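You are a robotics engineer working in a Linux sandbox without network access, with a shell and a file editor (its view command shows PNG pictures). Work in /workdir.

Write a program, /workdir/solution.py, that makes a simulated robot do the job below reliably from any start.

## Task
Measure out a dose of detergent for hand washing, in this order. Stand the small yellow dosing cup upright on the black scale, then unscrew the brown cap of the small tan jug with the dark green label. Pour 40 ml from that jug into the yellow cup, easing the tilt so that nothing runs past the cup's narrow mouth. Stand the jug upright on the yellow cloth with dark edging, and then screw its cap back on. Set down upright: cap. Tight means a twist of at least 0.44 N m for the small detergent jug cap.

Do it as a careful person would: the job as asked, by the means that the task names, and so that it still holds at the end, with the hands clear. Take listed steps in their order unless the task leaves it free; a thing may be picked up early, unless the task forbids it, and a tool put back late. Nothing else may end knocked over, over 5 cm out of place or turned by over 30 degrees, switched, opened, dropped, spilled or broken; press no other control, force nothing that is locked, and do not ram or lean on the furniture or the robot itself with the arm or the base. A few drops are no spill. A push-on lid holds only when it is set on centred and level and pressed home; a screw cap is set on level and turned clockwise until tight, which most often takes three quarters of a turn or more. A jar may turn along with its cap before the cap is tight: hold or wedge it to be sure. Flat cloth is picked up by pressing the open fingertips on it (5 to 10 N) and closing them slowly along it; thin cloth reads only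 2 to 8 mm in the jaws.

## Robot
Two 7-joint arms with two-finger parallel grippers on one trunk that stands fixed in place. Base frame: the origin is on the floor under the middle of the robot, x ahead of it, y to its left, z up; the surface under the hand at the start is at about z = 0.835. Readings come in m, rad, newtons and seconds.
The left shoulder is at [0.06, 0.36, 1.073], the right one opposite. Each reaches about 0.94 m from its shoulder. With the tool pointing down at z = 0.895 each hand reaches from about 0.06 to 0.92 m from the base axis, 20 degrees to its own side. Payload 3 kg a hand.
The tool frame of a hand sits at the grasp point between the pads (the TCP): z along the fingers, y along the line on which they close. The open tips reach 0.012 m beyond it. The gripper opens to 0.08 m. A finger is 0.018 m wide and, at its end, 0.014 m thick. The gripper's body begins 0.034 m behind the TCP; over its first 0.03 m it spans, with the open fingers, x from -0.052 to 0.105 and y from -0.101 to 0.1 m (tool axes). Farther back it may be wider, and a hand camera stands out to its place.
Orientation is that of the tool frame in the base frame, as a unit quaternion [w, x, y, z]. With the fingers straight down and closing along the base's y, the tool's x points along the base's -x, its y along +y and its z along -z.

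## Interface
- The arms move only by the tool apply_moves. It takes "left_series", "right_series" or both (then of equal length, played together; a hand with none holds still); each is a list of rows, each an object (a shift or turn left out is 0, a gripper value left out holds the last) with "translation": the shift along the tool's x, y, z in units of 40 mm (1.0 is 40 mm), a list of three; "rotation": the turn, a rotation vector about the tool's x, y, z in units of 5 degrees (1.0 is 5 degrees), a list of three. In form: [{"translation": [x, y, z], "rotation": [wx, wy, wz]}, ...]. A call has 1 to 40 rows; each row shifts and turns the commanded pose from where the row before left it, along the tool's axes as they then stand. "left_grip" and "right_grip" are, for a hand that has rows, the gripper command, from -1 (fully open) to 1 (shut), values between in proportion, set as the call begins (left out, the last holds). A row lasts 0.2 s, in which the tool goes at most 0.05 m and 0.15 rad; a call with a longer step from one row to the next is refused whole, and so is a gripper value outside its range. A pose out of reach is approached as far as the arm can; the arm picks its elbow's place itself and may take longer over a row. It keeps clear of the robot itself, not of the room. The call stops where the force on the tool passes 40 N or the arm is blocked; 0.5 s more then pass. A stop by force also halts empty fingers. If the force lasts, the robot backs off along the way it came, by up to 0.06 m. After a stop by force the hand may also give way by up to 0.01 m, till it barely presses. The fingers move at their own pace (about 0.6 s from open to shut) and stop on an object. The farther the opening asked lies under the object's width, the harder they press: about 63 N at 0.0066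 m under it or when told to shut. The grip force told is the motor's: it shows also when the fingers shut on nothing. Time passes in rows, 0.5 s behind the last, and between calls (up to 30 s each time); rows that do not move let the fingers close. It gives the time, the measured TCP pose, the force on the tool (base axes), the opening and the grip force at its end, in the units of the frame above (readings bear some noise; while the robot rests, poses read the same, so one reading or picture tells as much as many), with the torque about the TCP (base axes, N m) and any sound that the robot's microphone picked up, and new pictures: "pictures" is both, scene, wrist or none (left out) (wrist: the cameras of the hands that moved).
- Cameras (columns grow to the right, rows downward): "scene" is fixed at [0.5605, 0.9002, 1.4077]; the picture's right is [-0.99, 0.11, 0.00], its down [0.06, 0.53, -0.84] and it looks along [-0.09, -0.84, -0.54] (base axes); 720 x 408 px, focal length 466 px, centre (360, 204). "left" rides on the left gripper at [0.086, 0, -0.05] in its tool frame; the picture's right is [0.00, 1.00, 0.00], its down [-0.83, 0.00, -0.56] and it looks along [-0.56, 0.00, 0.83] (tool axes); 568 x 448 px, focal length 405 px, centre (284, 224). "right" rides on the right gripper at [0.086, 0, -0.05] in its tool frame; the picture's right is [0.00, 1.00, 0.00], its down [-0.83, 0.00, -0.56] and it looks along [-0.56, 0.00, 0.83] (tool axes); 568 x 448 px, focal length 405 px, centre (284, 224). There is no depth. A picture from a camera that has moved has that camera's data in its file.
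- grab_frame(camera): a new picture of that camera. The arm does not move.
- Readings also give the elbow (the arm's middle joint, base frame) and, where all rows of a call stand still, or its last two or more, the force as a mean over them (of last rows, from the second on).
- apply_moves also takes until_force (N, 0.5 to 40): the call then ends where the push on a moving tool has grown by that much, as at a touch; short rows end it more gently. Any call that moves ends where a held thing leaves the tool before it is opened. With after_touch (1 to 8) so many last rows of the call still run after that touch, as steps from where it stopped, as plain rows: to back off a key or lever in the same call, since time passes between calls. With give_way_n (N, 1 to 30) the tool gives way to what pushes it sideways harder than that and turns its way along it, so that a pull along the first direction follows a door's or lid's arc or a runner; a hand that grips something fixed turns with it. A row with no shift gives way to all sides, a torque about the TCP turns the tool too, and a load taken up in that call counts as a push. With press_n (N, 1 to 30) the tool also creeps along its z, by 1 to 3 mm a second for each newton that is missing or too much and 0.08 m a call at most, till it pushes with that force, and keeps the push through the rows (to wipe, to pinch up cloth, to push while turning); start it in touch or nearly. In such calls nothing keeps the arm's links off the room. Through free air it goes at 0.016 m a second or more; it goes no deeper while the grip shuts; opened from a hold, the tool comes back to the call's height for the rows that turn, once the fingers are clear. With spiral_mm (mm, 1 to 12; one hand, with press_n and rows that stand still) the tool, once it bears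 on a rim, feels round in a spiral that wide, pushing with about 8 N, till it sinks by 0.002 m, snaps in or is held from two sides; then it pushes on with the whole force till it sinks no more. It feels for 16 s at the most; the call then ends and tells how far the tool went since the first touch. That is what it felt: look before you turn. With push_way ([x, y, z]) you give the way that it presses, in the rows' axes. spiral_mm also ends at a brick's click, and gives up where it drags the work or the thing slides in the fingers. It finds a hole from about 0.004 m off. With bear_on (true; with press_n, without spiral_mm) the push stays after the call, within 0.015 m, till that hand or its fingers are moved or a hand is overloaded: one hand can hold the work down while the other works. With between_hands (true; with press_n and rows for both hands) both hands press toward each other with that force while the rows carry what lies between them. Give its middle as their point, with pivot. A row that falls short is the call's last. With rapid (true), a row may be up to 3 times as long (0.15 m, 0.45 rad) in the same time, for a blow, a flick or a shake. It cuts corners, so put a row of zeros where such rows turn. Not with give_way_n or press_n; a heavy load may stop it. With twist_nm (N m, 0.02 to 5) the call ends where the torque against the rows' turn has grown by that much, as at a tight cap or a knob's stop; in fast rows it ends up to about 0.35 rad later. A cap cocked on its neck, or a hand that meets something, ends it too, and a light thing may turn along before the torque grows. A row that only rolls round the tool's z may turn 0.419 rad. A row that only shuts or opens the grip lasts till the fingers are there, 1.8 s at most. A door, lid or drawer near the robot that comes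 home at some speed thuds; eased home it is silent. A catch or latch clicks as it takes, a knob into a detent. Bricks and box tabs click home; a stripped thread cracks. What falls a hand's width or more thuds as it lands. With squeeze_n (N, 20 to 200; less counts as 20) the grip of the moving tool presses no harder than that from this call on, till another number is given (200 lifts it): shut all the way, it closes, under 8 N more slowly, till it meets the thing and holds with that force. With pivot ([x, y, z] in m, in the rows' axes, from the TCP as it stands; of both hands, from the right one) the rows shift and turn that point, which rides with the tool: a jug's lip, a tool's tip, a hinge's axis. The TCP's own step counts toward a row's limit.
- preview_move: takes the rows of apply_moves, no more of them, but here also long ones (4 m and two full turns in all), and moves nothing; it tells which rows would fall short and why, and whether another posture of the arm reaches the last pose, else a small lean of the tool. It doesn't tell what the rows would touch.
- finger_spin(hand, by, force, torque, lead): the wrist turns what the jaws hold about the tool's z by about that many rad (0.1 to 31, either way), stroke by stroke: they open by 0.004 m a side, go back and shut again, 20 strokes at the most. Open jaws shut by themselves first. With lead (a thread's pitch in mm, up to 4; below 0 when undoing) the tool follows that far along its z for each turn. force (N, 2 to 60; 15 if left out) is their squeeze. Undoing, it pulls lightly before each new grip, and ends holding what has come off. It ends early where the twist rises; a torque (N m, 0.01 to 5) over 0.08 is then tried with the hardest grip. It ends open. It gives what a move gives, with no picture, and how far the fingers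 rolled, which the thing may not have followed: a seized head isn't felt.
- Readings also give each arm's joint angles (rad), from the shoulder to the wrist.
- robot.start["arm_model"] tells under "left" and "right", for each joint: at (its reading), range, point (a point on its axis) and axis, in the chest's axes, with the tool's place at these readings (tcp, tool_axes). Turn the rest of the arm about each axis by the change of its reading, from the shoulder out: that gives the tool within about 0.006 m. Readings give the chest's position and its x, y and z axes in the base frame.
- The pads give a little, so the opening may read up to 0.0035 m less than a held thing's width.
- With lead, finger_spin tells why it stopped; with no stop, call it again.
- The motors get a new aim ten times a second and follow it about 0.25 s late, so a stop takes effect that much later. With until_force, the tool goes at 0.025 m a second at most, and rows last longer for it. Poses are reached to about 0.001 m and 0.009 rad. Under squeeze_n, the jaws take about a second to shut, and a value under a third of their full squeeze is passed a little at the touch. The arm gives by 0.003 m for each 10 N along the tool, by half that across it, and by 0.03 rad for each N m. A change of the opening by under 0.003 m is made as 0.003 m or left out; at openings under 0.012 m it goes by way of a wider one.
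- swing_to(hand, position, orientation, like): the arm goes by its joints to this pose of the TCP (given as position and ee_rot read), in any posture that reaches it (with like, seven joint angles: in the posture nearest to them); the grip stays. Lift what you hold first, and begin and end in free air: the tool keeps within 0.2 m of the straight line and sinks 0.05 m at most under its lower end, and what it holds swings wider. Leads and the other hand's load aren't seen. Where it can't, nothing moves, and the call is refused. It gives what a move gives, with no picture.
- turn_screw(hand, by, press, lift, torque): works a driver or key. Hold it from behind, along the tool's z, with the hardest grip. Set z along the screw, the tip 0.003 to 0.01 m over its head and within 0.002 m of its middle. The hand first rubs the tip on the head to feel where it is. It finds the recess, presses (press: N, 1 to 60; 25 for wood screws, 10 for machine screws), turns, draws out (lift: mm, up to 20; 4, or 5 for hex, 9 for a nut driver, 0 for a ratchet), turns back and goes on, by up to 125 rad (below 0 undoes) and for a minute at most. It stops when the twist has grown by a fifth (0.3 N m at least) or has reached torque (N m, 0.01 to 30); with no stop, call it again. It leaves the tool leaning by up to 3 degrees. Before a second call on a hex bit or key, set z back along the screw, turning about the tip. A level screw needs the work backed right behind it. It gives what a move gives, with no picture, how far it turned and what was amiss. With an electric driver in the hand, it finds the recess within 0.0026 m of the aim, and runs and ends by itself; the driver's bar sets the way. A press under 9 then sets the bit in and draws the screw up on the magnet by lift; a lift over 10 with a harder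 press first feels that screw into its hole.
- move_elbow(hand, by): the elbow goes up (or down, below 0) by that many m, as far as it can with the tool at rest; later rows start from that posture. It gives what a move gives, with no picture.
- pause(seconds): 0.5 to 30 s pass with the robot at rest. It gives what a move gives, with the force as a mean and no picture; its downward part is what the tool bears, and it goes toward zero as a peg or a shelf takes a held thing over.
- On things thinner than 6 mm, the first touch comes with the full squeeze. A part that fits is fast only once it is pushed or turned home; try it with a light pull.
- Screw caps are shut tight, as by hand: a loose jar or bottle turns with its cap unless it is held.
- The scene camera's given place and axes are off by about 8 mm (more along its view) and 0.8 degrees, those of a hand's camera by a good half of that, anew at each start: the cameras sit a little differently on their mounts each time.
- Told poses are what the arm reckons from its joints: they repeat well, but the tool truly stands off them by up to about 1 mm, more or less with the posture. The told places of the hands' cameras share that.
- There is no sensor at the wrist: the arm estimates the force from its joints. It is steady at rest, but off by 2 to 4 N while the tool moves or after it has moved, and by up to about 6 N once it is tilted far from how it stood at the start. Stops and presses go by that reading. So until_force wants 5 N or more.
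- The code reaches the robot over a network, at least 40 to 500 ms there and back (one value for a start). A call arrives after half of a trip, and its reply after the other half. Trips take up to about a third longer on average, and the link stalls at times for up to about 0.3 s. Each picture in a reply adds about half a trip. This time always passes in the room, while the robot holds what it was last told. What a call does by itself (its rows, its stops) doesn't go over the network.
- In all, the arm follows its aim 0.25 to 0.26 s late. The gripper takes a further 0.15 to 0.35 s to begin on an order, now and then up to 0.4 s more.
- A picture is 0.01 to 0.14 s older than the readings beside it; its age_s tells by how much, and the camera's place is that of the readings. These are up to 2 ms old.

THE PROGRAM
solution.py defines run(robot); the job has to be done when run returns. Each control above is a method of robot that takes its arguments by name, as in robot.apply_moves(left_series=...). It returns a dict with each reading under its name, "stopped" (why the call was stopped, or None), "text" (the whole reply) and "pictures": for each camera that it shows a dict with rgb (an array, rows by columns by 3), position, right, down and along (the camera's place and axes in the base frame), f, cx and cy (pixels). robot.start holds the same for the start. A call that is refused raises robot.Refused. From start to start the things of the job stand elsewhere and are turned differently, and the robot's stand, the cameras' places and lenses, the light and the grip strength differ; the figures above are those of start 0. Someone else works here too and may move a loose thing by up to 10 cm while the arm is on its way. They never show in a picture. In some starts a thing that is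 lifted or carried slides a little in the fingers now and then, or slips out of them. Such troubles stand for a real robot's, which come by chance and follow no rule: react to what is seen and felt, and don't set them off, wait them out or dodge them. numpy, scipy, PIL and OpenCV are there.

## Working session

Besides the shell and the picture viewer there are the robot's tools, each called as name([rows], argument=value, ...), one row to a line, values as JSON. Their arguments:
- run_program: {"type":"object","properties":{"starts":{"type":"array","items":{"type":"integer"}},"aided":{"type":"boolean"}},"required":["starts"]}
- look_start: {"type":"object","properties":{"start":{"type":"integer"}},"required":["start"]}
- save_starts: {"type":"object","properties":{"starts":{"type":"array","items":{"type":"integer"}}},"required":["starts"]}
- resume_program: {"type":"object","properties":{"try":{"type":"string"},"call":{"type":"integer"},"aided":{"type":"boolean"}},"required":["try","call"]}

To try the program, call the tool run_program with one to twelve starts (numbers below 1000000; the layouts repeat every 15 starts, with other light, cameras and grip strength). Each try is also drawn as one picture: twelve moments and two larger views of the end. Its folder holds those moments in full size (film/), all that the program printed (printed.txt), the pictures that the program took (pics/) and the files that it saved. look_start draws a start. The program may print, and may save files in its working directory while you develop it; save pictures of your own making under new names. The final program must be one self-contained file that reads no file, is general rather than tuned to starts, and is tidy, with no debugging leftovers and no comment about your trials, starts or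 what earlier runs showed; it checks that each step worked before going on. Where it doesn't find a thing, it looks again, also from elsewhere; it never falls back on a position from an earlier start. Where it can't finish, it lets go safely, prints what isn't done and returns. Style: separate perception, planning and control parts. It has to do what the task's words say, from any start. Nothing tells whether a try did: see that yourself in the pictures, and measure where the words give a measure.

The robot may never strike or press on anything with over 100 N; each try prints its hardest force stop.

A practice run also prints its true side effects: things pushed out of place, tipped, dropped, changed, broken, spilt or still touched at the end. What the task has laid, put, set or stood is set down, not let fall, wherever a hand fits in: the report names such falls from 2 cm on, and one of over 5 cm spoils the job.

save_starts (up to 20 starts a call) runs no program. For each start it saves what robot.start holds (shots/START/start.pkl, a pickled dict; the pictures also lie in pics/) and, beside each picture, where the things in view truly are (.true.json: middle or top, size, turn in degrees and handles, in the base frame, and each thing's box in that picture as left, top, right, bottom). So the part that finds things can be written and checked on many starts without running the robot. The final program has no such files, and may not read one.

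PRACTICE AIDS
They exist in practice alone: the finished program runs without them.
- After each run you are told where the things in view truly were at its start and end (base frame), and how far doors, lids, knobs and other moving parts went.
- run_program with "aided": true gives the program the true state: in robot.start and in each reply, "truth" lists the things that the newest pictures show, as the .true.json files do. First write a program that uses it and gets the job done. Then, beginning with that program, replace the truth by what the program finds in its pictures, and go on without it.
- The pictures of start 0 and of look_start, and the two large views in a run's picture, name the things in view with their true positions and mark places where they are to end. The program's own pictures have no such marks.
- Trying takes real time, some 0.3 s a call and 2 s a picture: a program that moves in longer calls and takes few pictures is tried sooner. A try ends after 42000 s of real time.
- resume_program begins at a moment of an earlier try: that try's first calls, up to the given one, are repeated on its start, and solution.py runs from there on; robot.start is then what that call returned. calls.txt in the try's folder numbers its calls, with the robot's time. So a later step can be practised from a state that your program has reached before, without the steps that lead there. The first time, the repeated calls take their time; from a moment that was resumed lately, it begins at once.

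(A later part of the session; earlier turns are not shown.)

run_program(starts=[23,25,26,28,29,30,31,32])

```text
start 23: the program ran to its end; ended at 203 s after 83 calls; force stops 0; side effects: none; picture: runs/031_start23/film.png
truly, at the start (base frame, m): dosing cap middle [0.49, 0.255, 0.864], turned -149.0 degrees; powder scale pan top [0.598, 0.45, 0.853], turned -90.0 degrees; small detergent jug middle [0.492, 0.144, 0.923], turned 175.0 degrees; microfibre cloth middle [0.601, 0.03, 0.844], its own corners [[0.549, -0.021, 0.838], [0.715, 0.006, 0.841], [0.655, 0.101, 0.839], [0.491, 0.08, 0.838]], 45% lying open; small detergent jug cap middle [0.51, 0.142, 1.019], turned 175.0 degrees; spray can cap middle [0.572, -0.142, 0.968], turned 70.0 degrees; face mist nozzle middle [0.572, -0.142, 0.964], slid to -0.0 (shut 0.0, open 0.004); hair oil bottle middle [0.864, -0.035, 1.251], turned -93.0 degrees; spray can middle [0.572, -0.142, 0.895], turned 70.0 degrees; powder scale tare button middle [0.494, 0.395, 0.854], slid to -0.0 (shut 0.0, open 0.002); spray bottle trigger middle [0.883, 0.135, 1.06], turned to -0.0 degrees (shut 0.0, open 20.0); powder scale middle [0.58, 0.45, 0.844], turned -90.0 degrees; spray bottle middle [0.87, 0.17, 0.97], turned 110.0 degrees
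truly, at the end (base frame, m): dosing cap middle [0.597, 0.452, 0.882], turned -149.0 degrees; powder scale pan top [0.598, 0.45, 0.853], turned -90.0 degrees; small detergent jug middle [0.535, 0.611, 0.923], turned -75.0 degrees; microfibre cloth middle [0.604, 0.002, 0.844], its own corners [[0.556, -0.052, 0.838], [0.719, -0.006, 0.841], [0.65, 0.075, 0.84], [0.489, 0.041, 0.838]], 44% lying open; detergent jug cap middle [0.527, -0.312, 1.076], turned -97.0 degrees; big detergent jug middle [0.523, -0.341, 0.952], turned -97.0 degrees; spray can cap middle [0.572, -0.142, 0.968], turned 70.0 degrees; face mist nozzle middle [0.572, -0.142, 0.964], slid to -0.0 (shut 0.0, open 0.004); powder scale tare button middle [0.494, 0.395, 0.854], slid to -0.0 (shut 0.0, open 0.002); powder scale middle [0.58, 0.45, 0.844], turned -90.0 degrees; spray can middle [0.572, -0.142, 0.895], turned 70.0 degrees
truly, parts that move: face mist nozzle slides from 0 (shut) to 4 (open) mm: -0 at the start, -0 to -0 on the way, -0 at the end; powder scale tare button slides from 0 (shut) to 2 (open) mm: -0 at the start, -0 to -0 on the way, -0 at the end; spray bottle trigger turns from 0 (shut) to 20 (open) degrees: -0 at the start, -0 to -0 on the way, -0 at the end; hand wash bottle pump slides from 0 (shut) to 13 (open) mm: -0 at the start, -0 to -0 on the way, -0 at the end; wax warmer dial turns from 0 (shut) to 120 (open) degrees: 0 at the start, 0 to 0 on the way, 0 at the end; make-up drawer slides from 0 (shut) to 608 (open) mm: 0 at the start, 0 to 0 on the way, 0 at the end
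Trouble: the right hand stopped 239 mm and 0 degrees short. 
Trouble: the right hand stopped 241 mm and 0 degrees short. 
Trouble: the right hand stopped 245 mm and 0 degrees short. 
Trouble: the right hand stopped 246 mm and 0 degrees short. 
Trouble: the right hand stopped 250 mm and 0 degrees short. 
Not done: set the cap down upright; pour 40 ml; stand the jug on the cloth; screw the cap back on; check the result.
steps [(20, 26), (37, 60), (65, 143), (71, 159)]

start 25: the program ran to its end; ended at 189 s after 85 calls; force stops 0; side effects: none; picture: runs/031_start25/film.png
truly, at the start (base frame, m): dosing cap middle [0.596, 0.342, 0.864], turned -125.0 degrees; powder scale pan top [0.548, 0.5, 0.853], turned -90.0 degrees; small detergent jug middle [0.457, 0.241, 0.923], turned -83.0 degrees; microfibre cloth middle [0.551, 0.08, 0.844], its own corners [[0.499, 0.029, 0.838], [0.665, 0.056, 0.841], [0.605, 0.151, 0.839], [0.441, 0.13, 0.838]], 45% lying open; small detergent jug cap middle [0.455, 0.259, 1.019], turned -83.0 degrees; spray can cap middle [0.522, -0.092, 0.968], turned 70.0 degrees; face mist nozzle middle [0.522, -0.092, 0.964], slid to -0.0 (shut 0.0, open 0.004); detergent jug cap middle [0.477, -0.262, 1.076], turned -97.0 degrees; spray can middle [0.522, -0.092, 0.895], turned 70.0 degrees; powder scale tare button middle [0.444, 0.445, 0.854], slid to -0.0 (shut 0.0, open 0.002); powder scale middle [0.53, 0.5, 0.844], turned -90.0 degrees
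truly, at the end (base frame, m): small detergent jug middle [0.483, 0.662, 0.923], turned -74.0 degrees; microfibre cloth middle [0.551, 0.047, 0.844], its own corners [[0.496, 0.0, 0.838], [0.664, 0.023, 0.841], [0.608, 0.111, 0.84], [0.442, 0.102, 0.838]], 45% lying open; detergent jug cap middle [0.477, -0.262, 1.076], turned -97.0 degrees; big detergent jug middle [0.473, -0.291, 0.952], turned -97.0 degrees; spray can cap middle [0.522, -0.092, 0.968], turned 70.0 degrees; powder scale middle [0.53, 0.5, 0.844], turned -90.0 degrees; face mist nozzle middle [0.522, -0.092, 0.964], slid to -0.0 (shut 0.0, open 0.004); spray can middle [0.522, -0.092, 0.895], turned 70.0 degrees
truly, parts that move: face mist nozzle slides from 0 (shut) to 4 (open) mm: -0 at the start, -0 to -0 on the way, -0 at the end; powder scale tare button slides from 0 (shut) to 2 (open) mm: -0 at the start, -0 to -0 on the way, -0 at the end; hand wash bottle pump slides from 0 (shut) to 13 (open) mm: -0 at the start, -0 to -0 on the way, -0 at the end; mirror cabinet cleansing oil bottle lid turns from 0 (shut) to 150 (open) degrees: -0 at the start, -0 to -0 on the way, -0 at the end; mirror cabinet hair oil bottle lid turns from 0 (shut) to 150 (open) degrees: -0 at the start, -0 to -0 on the way, -0 at the end; spray bottle trigger turns from 0 (shut) to 20 (open) degrees: -0 at the start, -0 to -0 on the way, -0 at the end; wax warmer dial turns from 0 (shut) to 120 (open) degrees: 0 at the start, 0 to 0 on the way, 0 at the end; lotion bottle pump slides from 0 (shut) to 13 (open) mm: -0 at the start, -0 to -0 on the way, -0 at the end
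Trouble: the right hand stopped 240 mm and 0 degrees short. 
Trouble: the right hand stopped 243 mm and 0 degrees short. 
Trouble: the right hand stopped 248 mm and 0 degrees short. 
Trouble: the right hand stopped 249 mm and 0 degrees short. 
Trouble: the right hand stopped 252 mm and 0 degrees short. 
Not done: set the cap down upright; pour 40 ml; stand the jug on the cloth; screw the cap back on; check the result.
steps [(20, 22), (37, 53), (66, 131), (72, 146)]

start 26: the program ran to its end; ended at 430 s after 285 calls; force stops 0; side effects: none; picture: runs/031_start26/film.png
truly, at the start (base frame, m): dosing cap middle [0.443, 0.314, 0.864], turned -175.0 degrees; powder scale pan top [0.548, 0.45, 0.853], turned -90.0 degrees; small detergent jug middle [0.7, 0.085, 0.923], turned -88.0 degrees; microfibre cloth middle [0.551, 0.03, 0.844], its own corners [[0.499, -0.021, 0.838], [0.665, 0.006, 0.841], [0.605, 0.101, 0.839], [0.441, 0.08, 0.838]], 45% lying open; spray can cap middle [0.522, -0.142, 0.968], turned 70.0 degrees; face mist nozzle middle [0.522, -0.142, 0.964], slid to -0.0 (shut 0.0, open 0.004); powder scale tare button middle [0.444, 0.395, 0.854], slid to -0.0 (shut 0.0, open 0.002); powder scale middle [0.53, 0.45, 0.844], turned -90.0 degrees; small detergent jug cap middle [0.699, 0.103, 1.019], turned -88.0 degrees; spray can middle [0.522, -0.142, 0.895], turned 70.0 degrees; hair oil bottle middle [0.814, -0.035, 1.251], turned -93.0 degrees; cleansing oil bottle middle [0.815, 0.038, 1.261], turned -95.0 degrees; hand wash bottle pump middle [0.79, 0.485, 0.996], slid to -0.0 (shut 0.0, open 0.013); sponge middle [0.69, 0.25, 0.851]; wax tin middle [0.72, 0.41, 0.848], turned -90.0 degrees; wax tin middle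 [0.732, 0.345, 0.848], turned -90.0 degrees
truly, at the end (base frame, m): dosing cap middle [0.546, 0.451, 0.882], turned -175.0 degrees; powder scale pan top [0.548, 0.45, 0.853], turned -90.0 degrees; small detergent jug middle [0.54, 0.013, 0.936], turned -69.0 degrees; microfibre cloth middle [0.551, 0.029, 0.843], its own corners [[0.5, -0.021, 0.838], [0.665, 0.006, 0.841], [0.605, 0.099, 0.839], [0.441, 0.079, 0.838]], 45% lying open; detergent jug cap middle [0.477, -0.312, 1.076], turned -97.0 degrees; big detergent jug middle [0.473, -0.341, 0.952], turned -97.0 degrees; spray can cap middle [0.522, -0.142, 0.968], turned 70.0 degrees; face mist nozzle middle [0.522, -0.142, 0.964], slid to -0.0 (shut 0.0, open 0.004); powder scale middle [0.53, 0.45, 0.844], turned -90.0 degrees; powder scale tare button middle [0.444, 0.395, 0.854], slid to -0.0 (shut 0.0, open 0.002); spray can middle [0.522, -0.142, 0.895], turned 70.0 degrees; electric toothbrush head middle [0.772, 0.74, 1.053], turned to -40.0 degrees (shut -40.0, open 40.0); hand wash bottle pump middle [0.79, 0.485, 0.996], slid to -0.0 (shut 0.0, open 0.013); small detergent jug cap middle [0.533, 0.031, 1.031], turned 171.0 degrees
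truly, parts that move: face mist nozzle slides from 0 (shut) to 4 (open) mm: -0 at the start, -0 to -0 on the way, -0 at the end; powder scale tare button slides from 0 (shut) to 2 (open) mm: -0 at the start, -0 to -0 on the way, -0 at the end; hand wash bottle pump slides from 0 (shut) to 13 (open) mm: -0 at the start, -0 to -0 on the way, -0 at the end; electric toothbrush head turns from -40 (shut) to 40 (open) degrees: -40 at the start, -40 to -40 on the way, -40 at the end; wax warmer dial turns from 0 (shut) to 120 (open) degrees: 0 at the start, 0 to 0 on the way, 0 at the end; make-up drawer slides from 0 (shut) to 608 (open) mm: 0 at the start, 0 to 0 on the way, 0 at the end; wax warmer lid turns from 0 (shut) to 105 (open) degrees: -0 at the start, -0 to -0 on the way, -0 at the end; spray bottle trigger turns from 0 (shut) to 20 (open) degrees: -0 at the start, -0 to -0 on the way, -0 at the end
The scale shows 43 g more than with the empty cup: 41.0 ml.
The job is done.
steps [(20, 25), (37, 59), (65, 141), (76, 170), (222, 280), (246, 331), (269, 402), (284, 427)]

start 28: the program ran to its end; ended at 472 s after 272 calls; force stops 0; side effects: none; picture: runs/031_start28/film.png
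truly, at the start (base frame, m): dosing cap middle [0.424, 0.235, 0.864], turned 109.0 degrees; powder scale pan top [0.548, 0.4, 0.853], turned -90.0 degrees; small detergent jug middle [0.432, 0.132, 0.923], turned -2.0 degrees; microfibre cloth middle [0.551, -0.02, 0.844], its own corners [[0.499, -0.071, 0.838], [0.665, -0.044, 0.841], [0.605, 0.051, 0.839], [0.441, 0.03, 0.838]], 45% lying open; small detergent jug cap middle [0.414, 0.133, 1.019], turned -2.0 degrees; spray can cap middle [0.522, -0.192, 0.968], turned 70.0 degrees; powder scale tare button middle [0.444, 0.345, 0.854], slid to -0.0 (shut 0.0, open 0.002); powder scale middle [0.53, 0.4, 0.844], turned -90.0 degrees; face mist nozzle middle [0.522, -0.192, 0.964], slid to -0.0 (shut 0.0, open 0.004); spray bottle trigger middle [0.833, 0.085, 1.06], turned to -0.0 degrees (shut 0.0, open 20.0); hand wash bottle pump middle [0.79, 0.435, 0.996], slid to -0.0 (shut 0.0, open 0.013); spray can middle [0.522, -0.192, 0.895], turned 70.0 degrees; wax tin middle [0.72, 0.36, 0.848], turned -90.0 degrees; penlight battery middle [0.718, 0.537, 0.842], turned 9.0 degrees; penlight battery middle [0.71, 0.57, 0.842], turned 4.0 degrees; spray bottle middle [0.82, 0.12, 0.97], turned 110.0 degrees
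truly, at the end (base frame, m): dosing cap middle [0.548, 0.403, 0.882], turned 110.0 degrees; powder scale pan top [0.548, 0.4, 0.853], turned -90.0 degrees; small detergent jug middle [0.542, -0.037, 0.935], turned -70.0 degrees; microfibre cloth middle [0.552, -0.02, 0.843], its own corners [[0.499, -0.07, 0.838], [0.665, -0.043, 0.841], [0.606, 0.049, 0.839], [0.442, 0.03, 0.838]], 45% lying open; detergent jug cap middle [0.477, -0.362, 1.076], turned -97.0 degrees; spray can cap middle [0.522, -0.192, 0.968], turned 70.0 degrees; face mist nozzle middle [0.522, -0.192, 0.964], slid to -0.0 (shut 0.0, open 0.004); big detergent jug middle [0.473, -0.391, 0.952], turned -97.0 degrees; spray can middle [0.522, -0.192, 0.895], turned 70.0 degrees; small detergent jug cap middle [0.535, -0.019, 1.031], turned 169.0 degrees; powder scale middle [0.53, 0.4, 0.844], turned -90.0 degrees; powder scale tare button middle [0.444, 0.345, 0.854], slid to -0.0 (shut 0.0, open 0.002); hand wash bottle pump middle [0.79, 0.435, 0.996], slid to -0.0 (shut 0.0, open 0.013)
truly, parts that move: powder scale tare button slides from 0 (shut) to 2 (open) mm: -0 at the start, -0 to -0 on the way, -0 at the end; face mist nozzle slides from 0 (shut) to 4 (open) mm: -0 at the start, -0 to -0 on the way, -0 at the end; spray bottle trigger turns from 0 (shut) to 20 (open) degrees: -0 at the start, -0 to -0 on the way, -0 at the end; hand wash bottle pump slides from 0 (shut) to 13 (open) mm: -0 at the start, -0 to -0 on the way, -0 at the end; wax warmer dial turns from 0 (shut) to 120 (open) degrees: 0 at the start, 0 to 0 on the way, 0 at the end; electric toothbrush power button slides from 0 (shut) to 2 (open) mm: -0 at the start, -0 to -0 on the way, -0 at the end
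The scale shows 42 g more than with the empty cup: 40.0 ml.
The job is done.
steps [(20, 31), (37, 70), (65, 157), (76, 188), (208, 310), (233, 367), (256, 441), (271, 469)]

start 29: the program ran to its end; ended at 236 s after 83 calls; force stops 0; side effects: none; picture: runs/031_start29/film.png
truly, at the start (base frame, m): dosing cap middle [0.563, 0.311, 0.864], turned 173.0 degrees; powder scale pan top [0.548, 0.5, 0.853], turned -90.0 degrees; small detergent jug middle [0.452, 0.198, 0.923], turned 36.0 degrees; microfibre cloth middle [0.551, 0.08, 0.844], its own corners [[0.499, 0.029, 0.838], [0.665, 0.056, 0.841], [0.605, 0.151, 0.839], [0.441, 0.13, 0.838]], 45% lying open; small detergent jug cap middle [0.437, 0.187, 1.019], turned 36.0 degrees; spray can cap middle [0.522, -0.092, 0.968], turned 70.0 degrees; face mist nozzle middle [0.522, -0.092, 0.964], slid to -0.0 (shut 0.0, open 0.004); detergent jug cap middle [0.477, -0.262, 1.076], turned -97.0 degrees; spray can middle [0.522, -0.092, 0.895], turned 70.0 degrees; powder scale tare button middle [0.444, 0.445, 0.854], slid to -0.0 (shut 0.0, open 0.002); spray bottle trigger middle [0.833, 0.185, 1.06], turned to -0.0 degrees (shut 0.0, open 20.0); powder scale middle [0.53, 0.5, 0.844], turned -90.0 degrees; spray bottle middle [0.82, 0.22, 0.97], turned 110.0 degrees; soap bar middle [0.8, 0.125, 0.848], turned -10.0 degrees
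truly, at the end (base frame, m): dosing cap middle [0.547, 0.498, 0.882], turned 173.0 degrees; powder scale pan top [0.548, 0.5, 0.853], turned -90.0 degrees; small detergent jug middle [0.484, 0.662, 0.923], turned -75.0 degrees; microfibre cloth middle [0.55, 0.053, 0.844], its own corners [[0.496, 0.005, 0.838], [0.663, 0.031, 0.841], [0.601, 0.119, 0.839], [0.44, 0.106, 0.838]], 44% lying open; detergent jug cap middle [0.477, -0.262, 1.076], turned -97.0 degrees; big detergent jug middle [0.473, -0.291, 0.952], turned -97.0 degrees; powder scale tare button middle [0.444, 0.445, 0.854], slid to -0.0 (shut 0.0, open 0.002); spray can cap middle [0.522, -0.092, 0.968], turned 70.0 degrees; powder scale middle [0.53, 0.5, 0.844], turned -90.0 degrees; face mist nozzle middle [0.522, -0.092, 0.964], slid to -0.0 (shut 0.0, open 0.004); hand wash bottle pump middle [0.79, 0.535, 0.996], slid to -0.0 (shut 0.0, open 0.013); spray can middle [0.522, -0.092, 0.895], turned 70.0 degrees
truly, parts that move: face mist nozzle slides from 0 (shut) to 4 (open) mm: -0 at the start, -0 to -0 on the way, -0 at the end; powder scale tare button slides from 0 (shut) to 2 (open) mm: -0 at the start, -0 to -0 on the way, -0 at the end; spray bottle trigger turns from 0 (shut) to 20 (open) degrees: -0 at the start, -0 to -0 on the way, -0 at the end; hand wash bottle pump slides from 0 (shut) to 13 (open) mm: -0 at the start, -0 to -0 on the way, -0 at the end; wax warmer dial turns from 0 (shut) to 120 (open) degrees: 0 at the start, 0 to 0 on the way, 0 at the end
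Trouble: the right hand stopped 240 mm and 0 degrees short. 
Trouble: the right hand stopped 244 mm and 0 degrees short. 
Trouble: the right hand stopped 244 mm and 0 degrees short. 
Trouble: the right hand stopped 249 mm and 0 degrees short. 
Trouble: the right hand stopped 252 mm and 0 degrees short. 
Not done: set the cap down upright; pour 40 ml; stand the jug on the cloth; screw the cap back on; check the result.
steps [(20, 36), (37, 76), (65, 171), (71, 188)]

start 30: the program ran to its end; ended at 499 s after 292 calls; force stops 0; side effects: none; picture: runs/031_start30/film.png
truly, at the start (base frame, m): dosing cap middle [0.57, 0.273, 0.864], turned -93.0 degrees; powder scale pan top [0.548, 0.4, 0.853], turned -90.0 degrees; small detergent jug middle [0.655, 0.091, 0.923], turned 173.0 degrees; microfibre cloth middle [0.551, -0.02, 0.844], its own corners [[0.499, -0.071, 0.838], [0.665, -0.044, 0.841], [0.605, 0.051, 0.839], [0.441, 0.03, 0.838]], 45% lying open; spray can cap middle [0.522, -0.192, 0.968], turned 70.0 degrees; face mist nozzle middle [0.522, -0.192, 0.964], slid to -0.0 (shut 0.0, open 0.004); detergent jug cap middle [0.477, -0.362, 1.076], turned -97.0 degrees; small detergent jug cap middle [0.673, 0.089, 1.019], turned 173.0 degrees; spray can middle [0.522, -0.192, 0.895], turned 70.0 degrees; powder scale middle [0.53, 0.4, 0.844], turned -90.0 degrees; powder scale tare button middle [0.444, 0.345, 0.854], slid to -0.0 (shut 0.0, open 0.002); hand wash bottle pump middle [0.79, 0.435, 0.996], slid to -0.0 (shut 0.0, open 0.013); wax tin middle [0.72, 0.36, 0.848], turned -90.0 degrees; penlight battery middle [0.718, 0.537, 0.842], turned 9.0 degrees; spray bottle trigger middle [0.833, 0.085, 1.06], turned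 to -0.0 degrees (shut 0.0, open 20.0); penlight battery middle [0.71, 0.57, 0.842], turned 4.0 degrees
truly, at the end (base frame, m): dosing cap middle [0.547, 0.4, 0.882], turned -92.0 degrees; powder scale pan top [0.548, 0.4, 0.853], turned -90.0 degrees; small detergent jug middle [0.541, -0.032, 0.935], turned -70.0 degrees; microfibre cloth middle [0.551, -0.021, 0.843], its own corners [[0.5, -0.072, 0.838], [0.665, -0.042, 0.841], [0.604, 0.049, 0.839], [0.441, 0.027, 0.838]], 45% lying open; detergent jug cap middle [0.477, -0.362, 1.076], turned -97.0 degrees; spray can cap middle [0.522, -0.192, 0.968], turned 70.0 degrees; face mist nozzle middle [0.522, -0.192, 0.964], slid to -0.0 (shut 0.0, open 0.004); big detergent jug middle [0.473, -0.391, 0.952], turned -97.0 degrees; spray can middle [0.522, -0.192, 0.895], turned 70.0 degrees; small detergent jug cap middle [0.534, -0.013, 1.031], turned 170.0 degrees; powder scale middle [0.53, 0.4, 0.844], turned -90.0 degrees; powder scale tare button middle [0.444, 0.345, 0.854], slid to -0.0 (shut 0.0, open 0.002); hand wash bottle pump middle [0.79, 0.435, 0.996], slid to -0.0 (shut 0.0, open 0.013)
truly, parts that move: face mist nozzle slides from 0 (shut) to 4 (open) mm: -0 at the start, -0 to -0 on the way, -0 at the end; powder scale tare button slides from 0 (shut) to 2 (open) mm: -0 at the start, -0 to -0 on the way, -0 at the end; hand wash bottle pump slides from 0 (shut) to 13 (open) mm: -0 at the start, -0 to -0 on the way, -0 at the end; spray bottle trigger turns from 0 (shut) to 20 (open) degrees: -0 at the start, -0 to -0 on the way, -0 at the end; electric toothbrush power button slides from 0 (shut) to 2 (open) mm: -0 at the start, -0 to -0 on the way, -0 at the end; wax warmer dial turns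 from 0 (shut) to 120 (open) degrees: 0 at the start, 0 to 0 on the way, 0 at the end
  call 259 apply_moves 406.9 stopped in row 3 (right hand): it sank and bears again, or is held from two sides; the commanded pose is now the measured one {} ['_atth', 'screw_cap_on', 'set_cap_on_neck']
The scale shows 43 g more than with the empty cup: 41.0 ml.
The job is done.
steps [(20, 28), (37, 65), (76, 173), (88, 204), (226, 328), (251, 384), (276, 468), (291, 495)]

start 31: the program ran to its end; ended at 601 s after 351 calls; force stops 0; side effects: none; picture: runs/031_start31/film.png
truly, at the start (base frame, m): dosing cap middle [0.494, 0.303, 0.864], turned 105.0 degrees; powder scale pan top [0.498, 0.45, 0.853], turned -90.0 degrees; small detergent jug middle [0.448, 0.195, 0.923], turned -164.0 degrees; microfibre cloth middle [0.501, 0.03, 0.844], its own corners [[0.449, -0.021, 0.838], [0.615, 0.006, 0.841], [0.555, 0.101, 0.839], [0.391, 0.08, 0.838]], 45% lying open; spray can cap middle [0.472, -0.142, 0.968], turned 70.0 degrees; face mist nozzle middle [0.472, -0.142, 0.964], slid to -0.0 (shut 0.0, open 0.004); spray bottle trigger middle [0.783, 0.136, 1.06], turned to -0.0 degrees (shut 0.0, open 20.0); small detergent jug cap middle [0.466, 0.2, 1.019], turned -164.0 degrees; spray can middle [0.472, -0.142, 0.895], turned 70.0 degrees; detergent jug cap middle [0.427, -0.312, 1.076], turned -97.0 degrees; spray bottle middle [0.77, 0.17, 0.97], turned 110.0 degrees; powder scale tare button middle [0.394, 0.395, 0.854], slid to -0.0 (shut 0.0, open 0.002); soap bar middle [0.75, 0.075, 0.848], turned -10.0 degrees; powder scale middle [0.48, 0.45, 0.844], turned -90.0 degrees; sponge middle [0.64, 0.25, 0.851]
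truly, at the end (base frame, m): dosing cap middle [0.497, 0.449, 0.882], turned 165.0 degrees; powder scale pan top [0.498, 0.45, 0.853], turned -90.0 degrees; small detergent jug middle [0.493, 0.023, 0.935], turned -69.0 degrees; microfibre cloth middle [0.5, 0.021, 0.843], its own corners [[0.447, -0.03, 0.838], [0.614, -0.001, 0.841], [0.554, 0.09, 0.84], [0.39, 0.071, 0.838]], 45% lying open; detergent jug cap middle [0.427, -0.312, 1.076], turned -97.0 degrees; big detergent jug middle [0.423, -0.341, 0.952], turned -97.0 degrees; spray can cap middle [0.472, -0.142, 0.968], turned 70.0 degrees; face mist nozzle middle [0.472, -0.142, 0.964], slid to -0.0 (shut 0.0, open 0.004); powder scale middle [0.48, 0.45, 0.844], turned -90.0 degrees; hand wash bottle pump middle [0.74, 0.485, 0.996], slid to -0.0 (shut 0.0, open 0.013); powder scale tare button middle [0.394, 0.395, 0.854], slid to -0.0 (shut 0.0, open 0.002); spray can middle [0.472, -0.142, 0.895], turned 70.0 degrees; penlight battery middle [0.66, 0.62, 0.842], turned 4.0 degrees; penlight battery middle [0.668, 0.587, 0.842], turned 9.0 degrees; penlight battery middle [0.668, 0.653, 0.842], turned -1.0 degrees; penlight battery middle [0.66, 0.684, 0.842], turned -6.0 degrees
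truly, parts that move: face mist nozzle slides from 0 (shut) to 4 (open) mm: -0 at the start, -0 to -0 on the way, -0 at the end; spray bottle trigger turns from 0 (shut) to 20 (open) degrees: -0 at the start, -0 to -0 on the way, -0 at the end; powder scale tare button slides from 0 (shut) to 2 (open) mm: -0 at the start, -0 to -0 on the way, -0 at the end; hand wash bottle pump slides from 0 (shut) to 13 (open) mm: -0 at the start, -0 to -0 on the way, -0 at the end; wax warmer dial turns from 0 (shut) to 120 (open) degrees: 0 at the start, 0 to 0 on the way, 0 at the end; make-up drawer slides from 0 (shut) to 608 (open) mm: 0 at the start, 0 to 0 on the way, 0 at the end; electric toothbrush power button slides from 0 (shut) to 2 (open) mm: -0 at the start, -0 to -0 on the way, -0 at the end
Trouble: the jug didn't stand upright on the cloth
Trouble: the jug didn't stand upright on the cloth
  none: confirm OPEN_JUG_LOOK v 105 ['jug_onto_cloth', 'look_at_neck'] None
Trouble: the jug isn't where the left hand should hold it
  call 318 apply_moves 513.3 stopped in row 3 (right hand): it sank and bears again, or is held from two sides; the commanded pose is now the measured one {} ['_atth', 'screw_cap_on', 'set_cap_on_neck']
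The scale shows 42 g more than with the empty cup: 40.0 ml.
The job is done.
steps [(20, 25), (37, 62), (65, 145), (76, 173), (212, 268), (310, 485), (335, 574), (350, 598)]

start 32: the program ran to its end; ended at 476 s after 278 calls; force stops 0; side effects: none; picture: runs/031_start32/film.png
truly, at the start (base frame, m): dosing cap middle [0.422, 0.302, 0.864], turned -6.0 degrees; powder scale pan top [0.498, 0.5, 0.853], turned -90.0 degrees; small detergent jug middle [0.492, 0.195, 0.923], turned 9.0 degrees; microfibre cloth middle [0.501, 0.08, 0.844], its own corners [[0.449, 0.029, 0.838], [0.615, 0.056, 0.841], [0.555, 0.151, 0.839], [0.391, 0.13, 0.838]], 45% lying open; small detergent jug cap middle [0.474, 0.192, 1.019], turned 9.0 degrees; spray can cap middle [0.472, -0.092, 0.968], turned 70.0 degrees; powder scale tare button middle [0.394, 0.445, 0.854], slid to -0.0 (shut 0.0, open 0.002); powder scale middle [0.48, 0.5, 0.844], turned -90.0 degrees; face mist nozzle middle [0.472, -0.092, 0.964], slid to -0.0 (shut 0.0, open 0.004); hand wash bottle pump middle [0.74, 0.535, 0.996], slid to -0.0 (shut 0.0, open 0.013); spray bottle trigger middle [0.783, 0.185, 1.06], turned to -0.0 degrees (shut 0.0, open 20.0); spray can middle [0.472, -0.092, 0.895], turned 70.0 degrees; wax tin middle [0.67, 0.46, 0.848], turned -90.0 degrees; penlight battery middle [0.668, 0.637, 0.842], turned 9.0 degrees; penlight battery middle [0.66, 0.67, 0.842], turned 4.0 degrees; hand wash bottle middle [0.75, 0.535, 0.902], turned -90.0 degrees
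truly, at the end (base frame, m): dosing cap middle [0.497, 0.501, 0.882], turned -6.0 degrees; powder scale pan top [0.498, 0.5, 0.853], turned -90.0 degrees; small detergent jug middle [0.492, 0.065, 0.935], turned -70.0 degrees; microfibre cloth middle [0.5, 0.08, 0.843], its own corners [[0.449, 0.028, 0.838], [0.614, 0.056, 0.841], [0.555, 0.149, 0.839], [0.391, 0.13, 0.838]], 45% lying open; detergent jug cap middle [0.427, -0.262, 1.076], turned -97.0 degrees; big detergent jug middle [0.423, -0.291, 0.952], turned -97.0 degrees; spray can cap middle [0.472, -0.092, 0.968], turned 70.0 degrees; powder scale middle [0.48, 0.5, 0.844], turned -90.0 degrees; powder scale tare button middle [0.394, 0.445, 0.854], slid to -0.0 (shut 0.0, open 0.002); face mist nozzle middle [0.472, -0.092, 0.964], slid to -0.0 (shut 0.0, open 0.004); hand wash bottle pump middle [0.74, 0.535, 0.996], slid to -0.0 (shut 0.0, open 0.013); spray can middle [0.472, -0.092, 0.895], turned 70.0 degrees; penlight battery middle [0.668, 0.637, 0.842], turned 9.0 degrees; penlight battery middle [0.66, 0.67, 0.842], turned 4.0 degrees; wax tin middle [0.67, 0.46, 0.848], turned -90.0 degrees
truly, parts that move: powder scale tare button slides from 0 (shut) to 2 (open) mm: -0 at the start, -0 to -0 on the way, -0 at the end; face mist nozzle slides from 0 (shut) to 4 (open) mm: -0 at the start, -0 to -0 on the way, -0 at the end; hand wash bottle pump slides from 0 (shut) to 13 (open) mm: -0 at the start, -0 to -0 on the way, -0 at the end; spray bottle trigger turns from 0 (shut) to 20 (open) degrees: -0 at the start, -0 to -0 on the way, -0 at the end; electric toothbrush power button slides from 0 (shut) to 2 (open) mm: -0 at the start, -0 to -0 on the way, -0 at the end; wax warmer dial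 turns from 0 (shut) to 120 (open) degrees: 0 at the start, 0 to 0 on the way, 0 at the end; wax warmer lid turns from 0 (shut) to 105 (open) degrees: -0 at the start, -0 to -0 on the way, -0 at the end
The scale shows 43 g more than with the empty cup: 41.0 ml.
The job is done.
steps [(20, 28), (37, 66), (65, 155), (76, 185), (214, 314), (239, 370), (262, 444), (277, 472)]
```

```bash
cd /workdir/dev; cat lg.py; python3 lg.py 031_start23 60 83; python3 lg.py 031_start26 63 70
```

```text
# lg.py run_dir [from] [to] : calls of a try
import pickle,sys,numpy as np
L=pickle.load(open(f'/workdir/runs/{sys.argv[1]}/log.pkl','rb')); a=int(sys.argv[2]) if len(sys.argv)>2 else 0; b=int(sys.argv[3]) if len(sys.argv)>3 else 9999
for n,name,args,r in L['calls']:
    if not a<=n<=b: continue
    h='left' if 'left_series' in args or args.get('hand')=='left' or args.get('camera')=='left' else 'right'
    if name=='grab_frame': print(n,'pic',h,[i for i,v in enumerate(L['views']) if v['call']==n]); continue
    if name=='preview_move': print(n,name,{k:v for k,v in r.items() if 'short' in k}); continue
    print(n,name[:5],{k.replace('left_','L').replace('right_','R').replace('series',''):v for k,v in args.items()},'t',r.get('t'),r.get(h+'_position'),'F',r.get(h+'_contact_force'),'gap',r.get(h+'_finger_gap'),str(r.get('stopped') or '')[:70],r.get('heard',''))
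60 apply {'R': 1, 'Rgrip': 1, 'squeeze_n': 200} t 103.0 [0.5275, 0.1986, 1.0299] F [1.4, 0.6, -1.5] gap 0.0297  
61 finge {'hand': 'right', 'by': -9, 'force': 60, 'torque': 1.5, 'lead': -3} t 128.1 [0.528, 0.198, 1.0399] F [1.8, 1.1, -2.1] gap 0.0297 it has come off its thread and is still held 
62 apply {'R': 1, 'Rgrip': 1, 'squeeze_n': 20} t 129.3 [0.528, 0.1979, 1.0398] F [1.6, 1.0, -2.0] gap 0.0297  
63 apply {'R': 7, 'until_force': 12} t 132.0 [0.5278, 0.1977, 1.0648] F [0.2, -0.7, -2.9] gap 0.0297  
64 apply {'R': 40} t 140.6 [0.6194, -0.0608, 1.1061] F [0.6, -1.0, -1.6] gap 0.0297  
65 apply {'R': 10} t 143.1 [0.6315, -0.0956, 1.1055] F [0.1, 0.5, -1.4] gap 0.0297  
66 apply {'L': 39} t 152.2 [0.5256, 0.6451, 0.9551] F [-0.8, 0.4, -5.6] gap 0.0608  
67 apply {'R': 27} t 155.8 [0.63, 0.1418, 1.1229] F [-0.3, 1.0, -0.3] gap 0.0297  
68 apply {'R': 17} t 156.6 [0.6292, 0.1418, 1.1253] F [0.7, 0.0, -0.5] gap 0.0297  
69 apply {'R': 17} t 157.4 [0.6289, 0.1408, 1.1289] F [0.6, 0.0, -2.2] gap 0.0297  
70 apply {'R': 18} t 158.4 [0.6278, 0.1404, 1.1305] F [-0.1, 1.5, -2.2] gap 0.0297  
71 apply {'R': 18} t 159.3 [0.6276, 0.1395, 1.1341] F [-0.8, 2.0, -0.1] gap 0.0297  
72 apply {'R': 27} t 165.2 [0.4179, -0.3391, 1.2413] F [1.5, -0.4, -0.7] gap 0.0297  
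73 apply {'L': 11, 'until_force': 6} t 167.1 [0.5261, 0.6444, 0.9368] F [-0.8, 1.4, -3.6] gap 0.0608 stopped in row 6 (left hand): the force on the tool changed by as much 
74 apply {'L': 1, 'Lgrip': -1} t 168.2 [0.5262, 0.6444, 0.9369] F [-0.2, 1.2, 0.4] gap 0.0798  
75 apply {'L': 12} t 171.2 [0.5079, 0.7084, 1.1107] F [1.2, -0.4, 0.3] gap 0.0798  
76 apply {'L': 10} t 173.9 [0.4195, 0.5797, 1.2] F [0.5, 0.8, 0.3] gap 0.0798  
77 apply {'R': 40} t 179.2 [0.5941, 0.0769, 1.2595] F [0.5, 0.6, 0.5] gap 0.0297  
78 apply {'R': 9} t 181.8 [0.5948, 0.0767, 1.0866] F [-0.6, 0.5, -1.5] gap 0.0297  
79 apply {'R': 40, 'until_force': 6} t 190.4 [0.5952, 0.0765, 0.93] F [-1.0, 0.8, -0.8] gap 0.0297  
80 apply {'R': 22, 'until_force': 6} t 194.7 [0.5955, 0.0764, 0.8669] F [0.6, -0.5, -0.3] gap 0.0297 stopped in row 19 (right hand): the force on the tool changed by as mu 
81 apply {'R': 1, 'Rgrip': -1} t 196.0 [0.5955, 0.0765, 0.8669] F [0.5, -0.6, -0.8] gap 0.0798  
82 apply {'R': 13} t 199.2 [0.5945, 0.0763, 1.1073] F [0.4, 0.2, -0.7] gap 0.0798  
83 apply {'R': 11} t 202.7 [0.4207, -0.3396, 1.239] F [1.3, -0.8, -0.8] gap 0.0798  
63 apply {'R': 7, 'until_force': 12} t 129.4 [0.4792, 0.2008, 1.066] F [-0.6, -1.0, -0.7] gap 0.0297  
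64 apply {'R': 40} t 138.0 [0.5671, -0.05, 1.1074] F [-1.3, 0.0, 1.3] gap 0.0297  
65 apply {'R': 12} t 141.1 [0.582, -0.0941, 1.1072] F [-0.2, -0.2, -0.6] gap 0.0297  
66 apply {'L': 39} t 149.5 [0.4739, 0.6477, 0.9556] F [-2.2, 1.1, -2.2] gap 0.0608  
67 apply {'R': 28} t 155.8 [0.5795, 0.161, 0.8843] F [-1.0, -0.1, 0.4] gap 0.0297  
68 apply {'R': 11, 'until_force': 5} t 157.7 [0.5806, 0.1603, 0.868] F [-1.7, -0.1, 0.5] gap 0.0297 stopped in row 6 (right hand): the force on the tool changed by as muc 
69 apply {'R': 1, 'Rgrip': -1} t 159.3 [0.5795, 0.1601, 0.8677] F [-2.0, -0.5, -1.0] gap 0.0797  
70 apply {'R': 13} t 162.6 [0.5801, 0.1609, 1.1066] F [-0.3, -0.5, -0.9] gap 0.0797  
```

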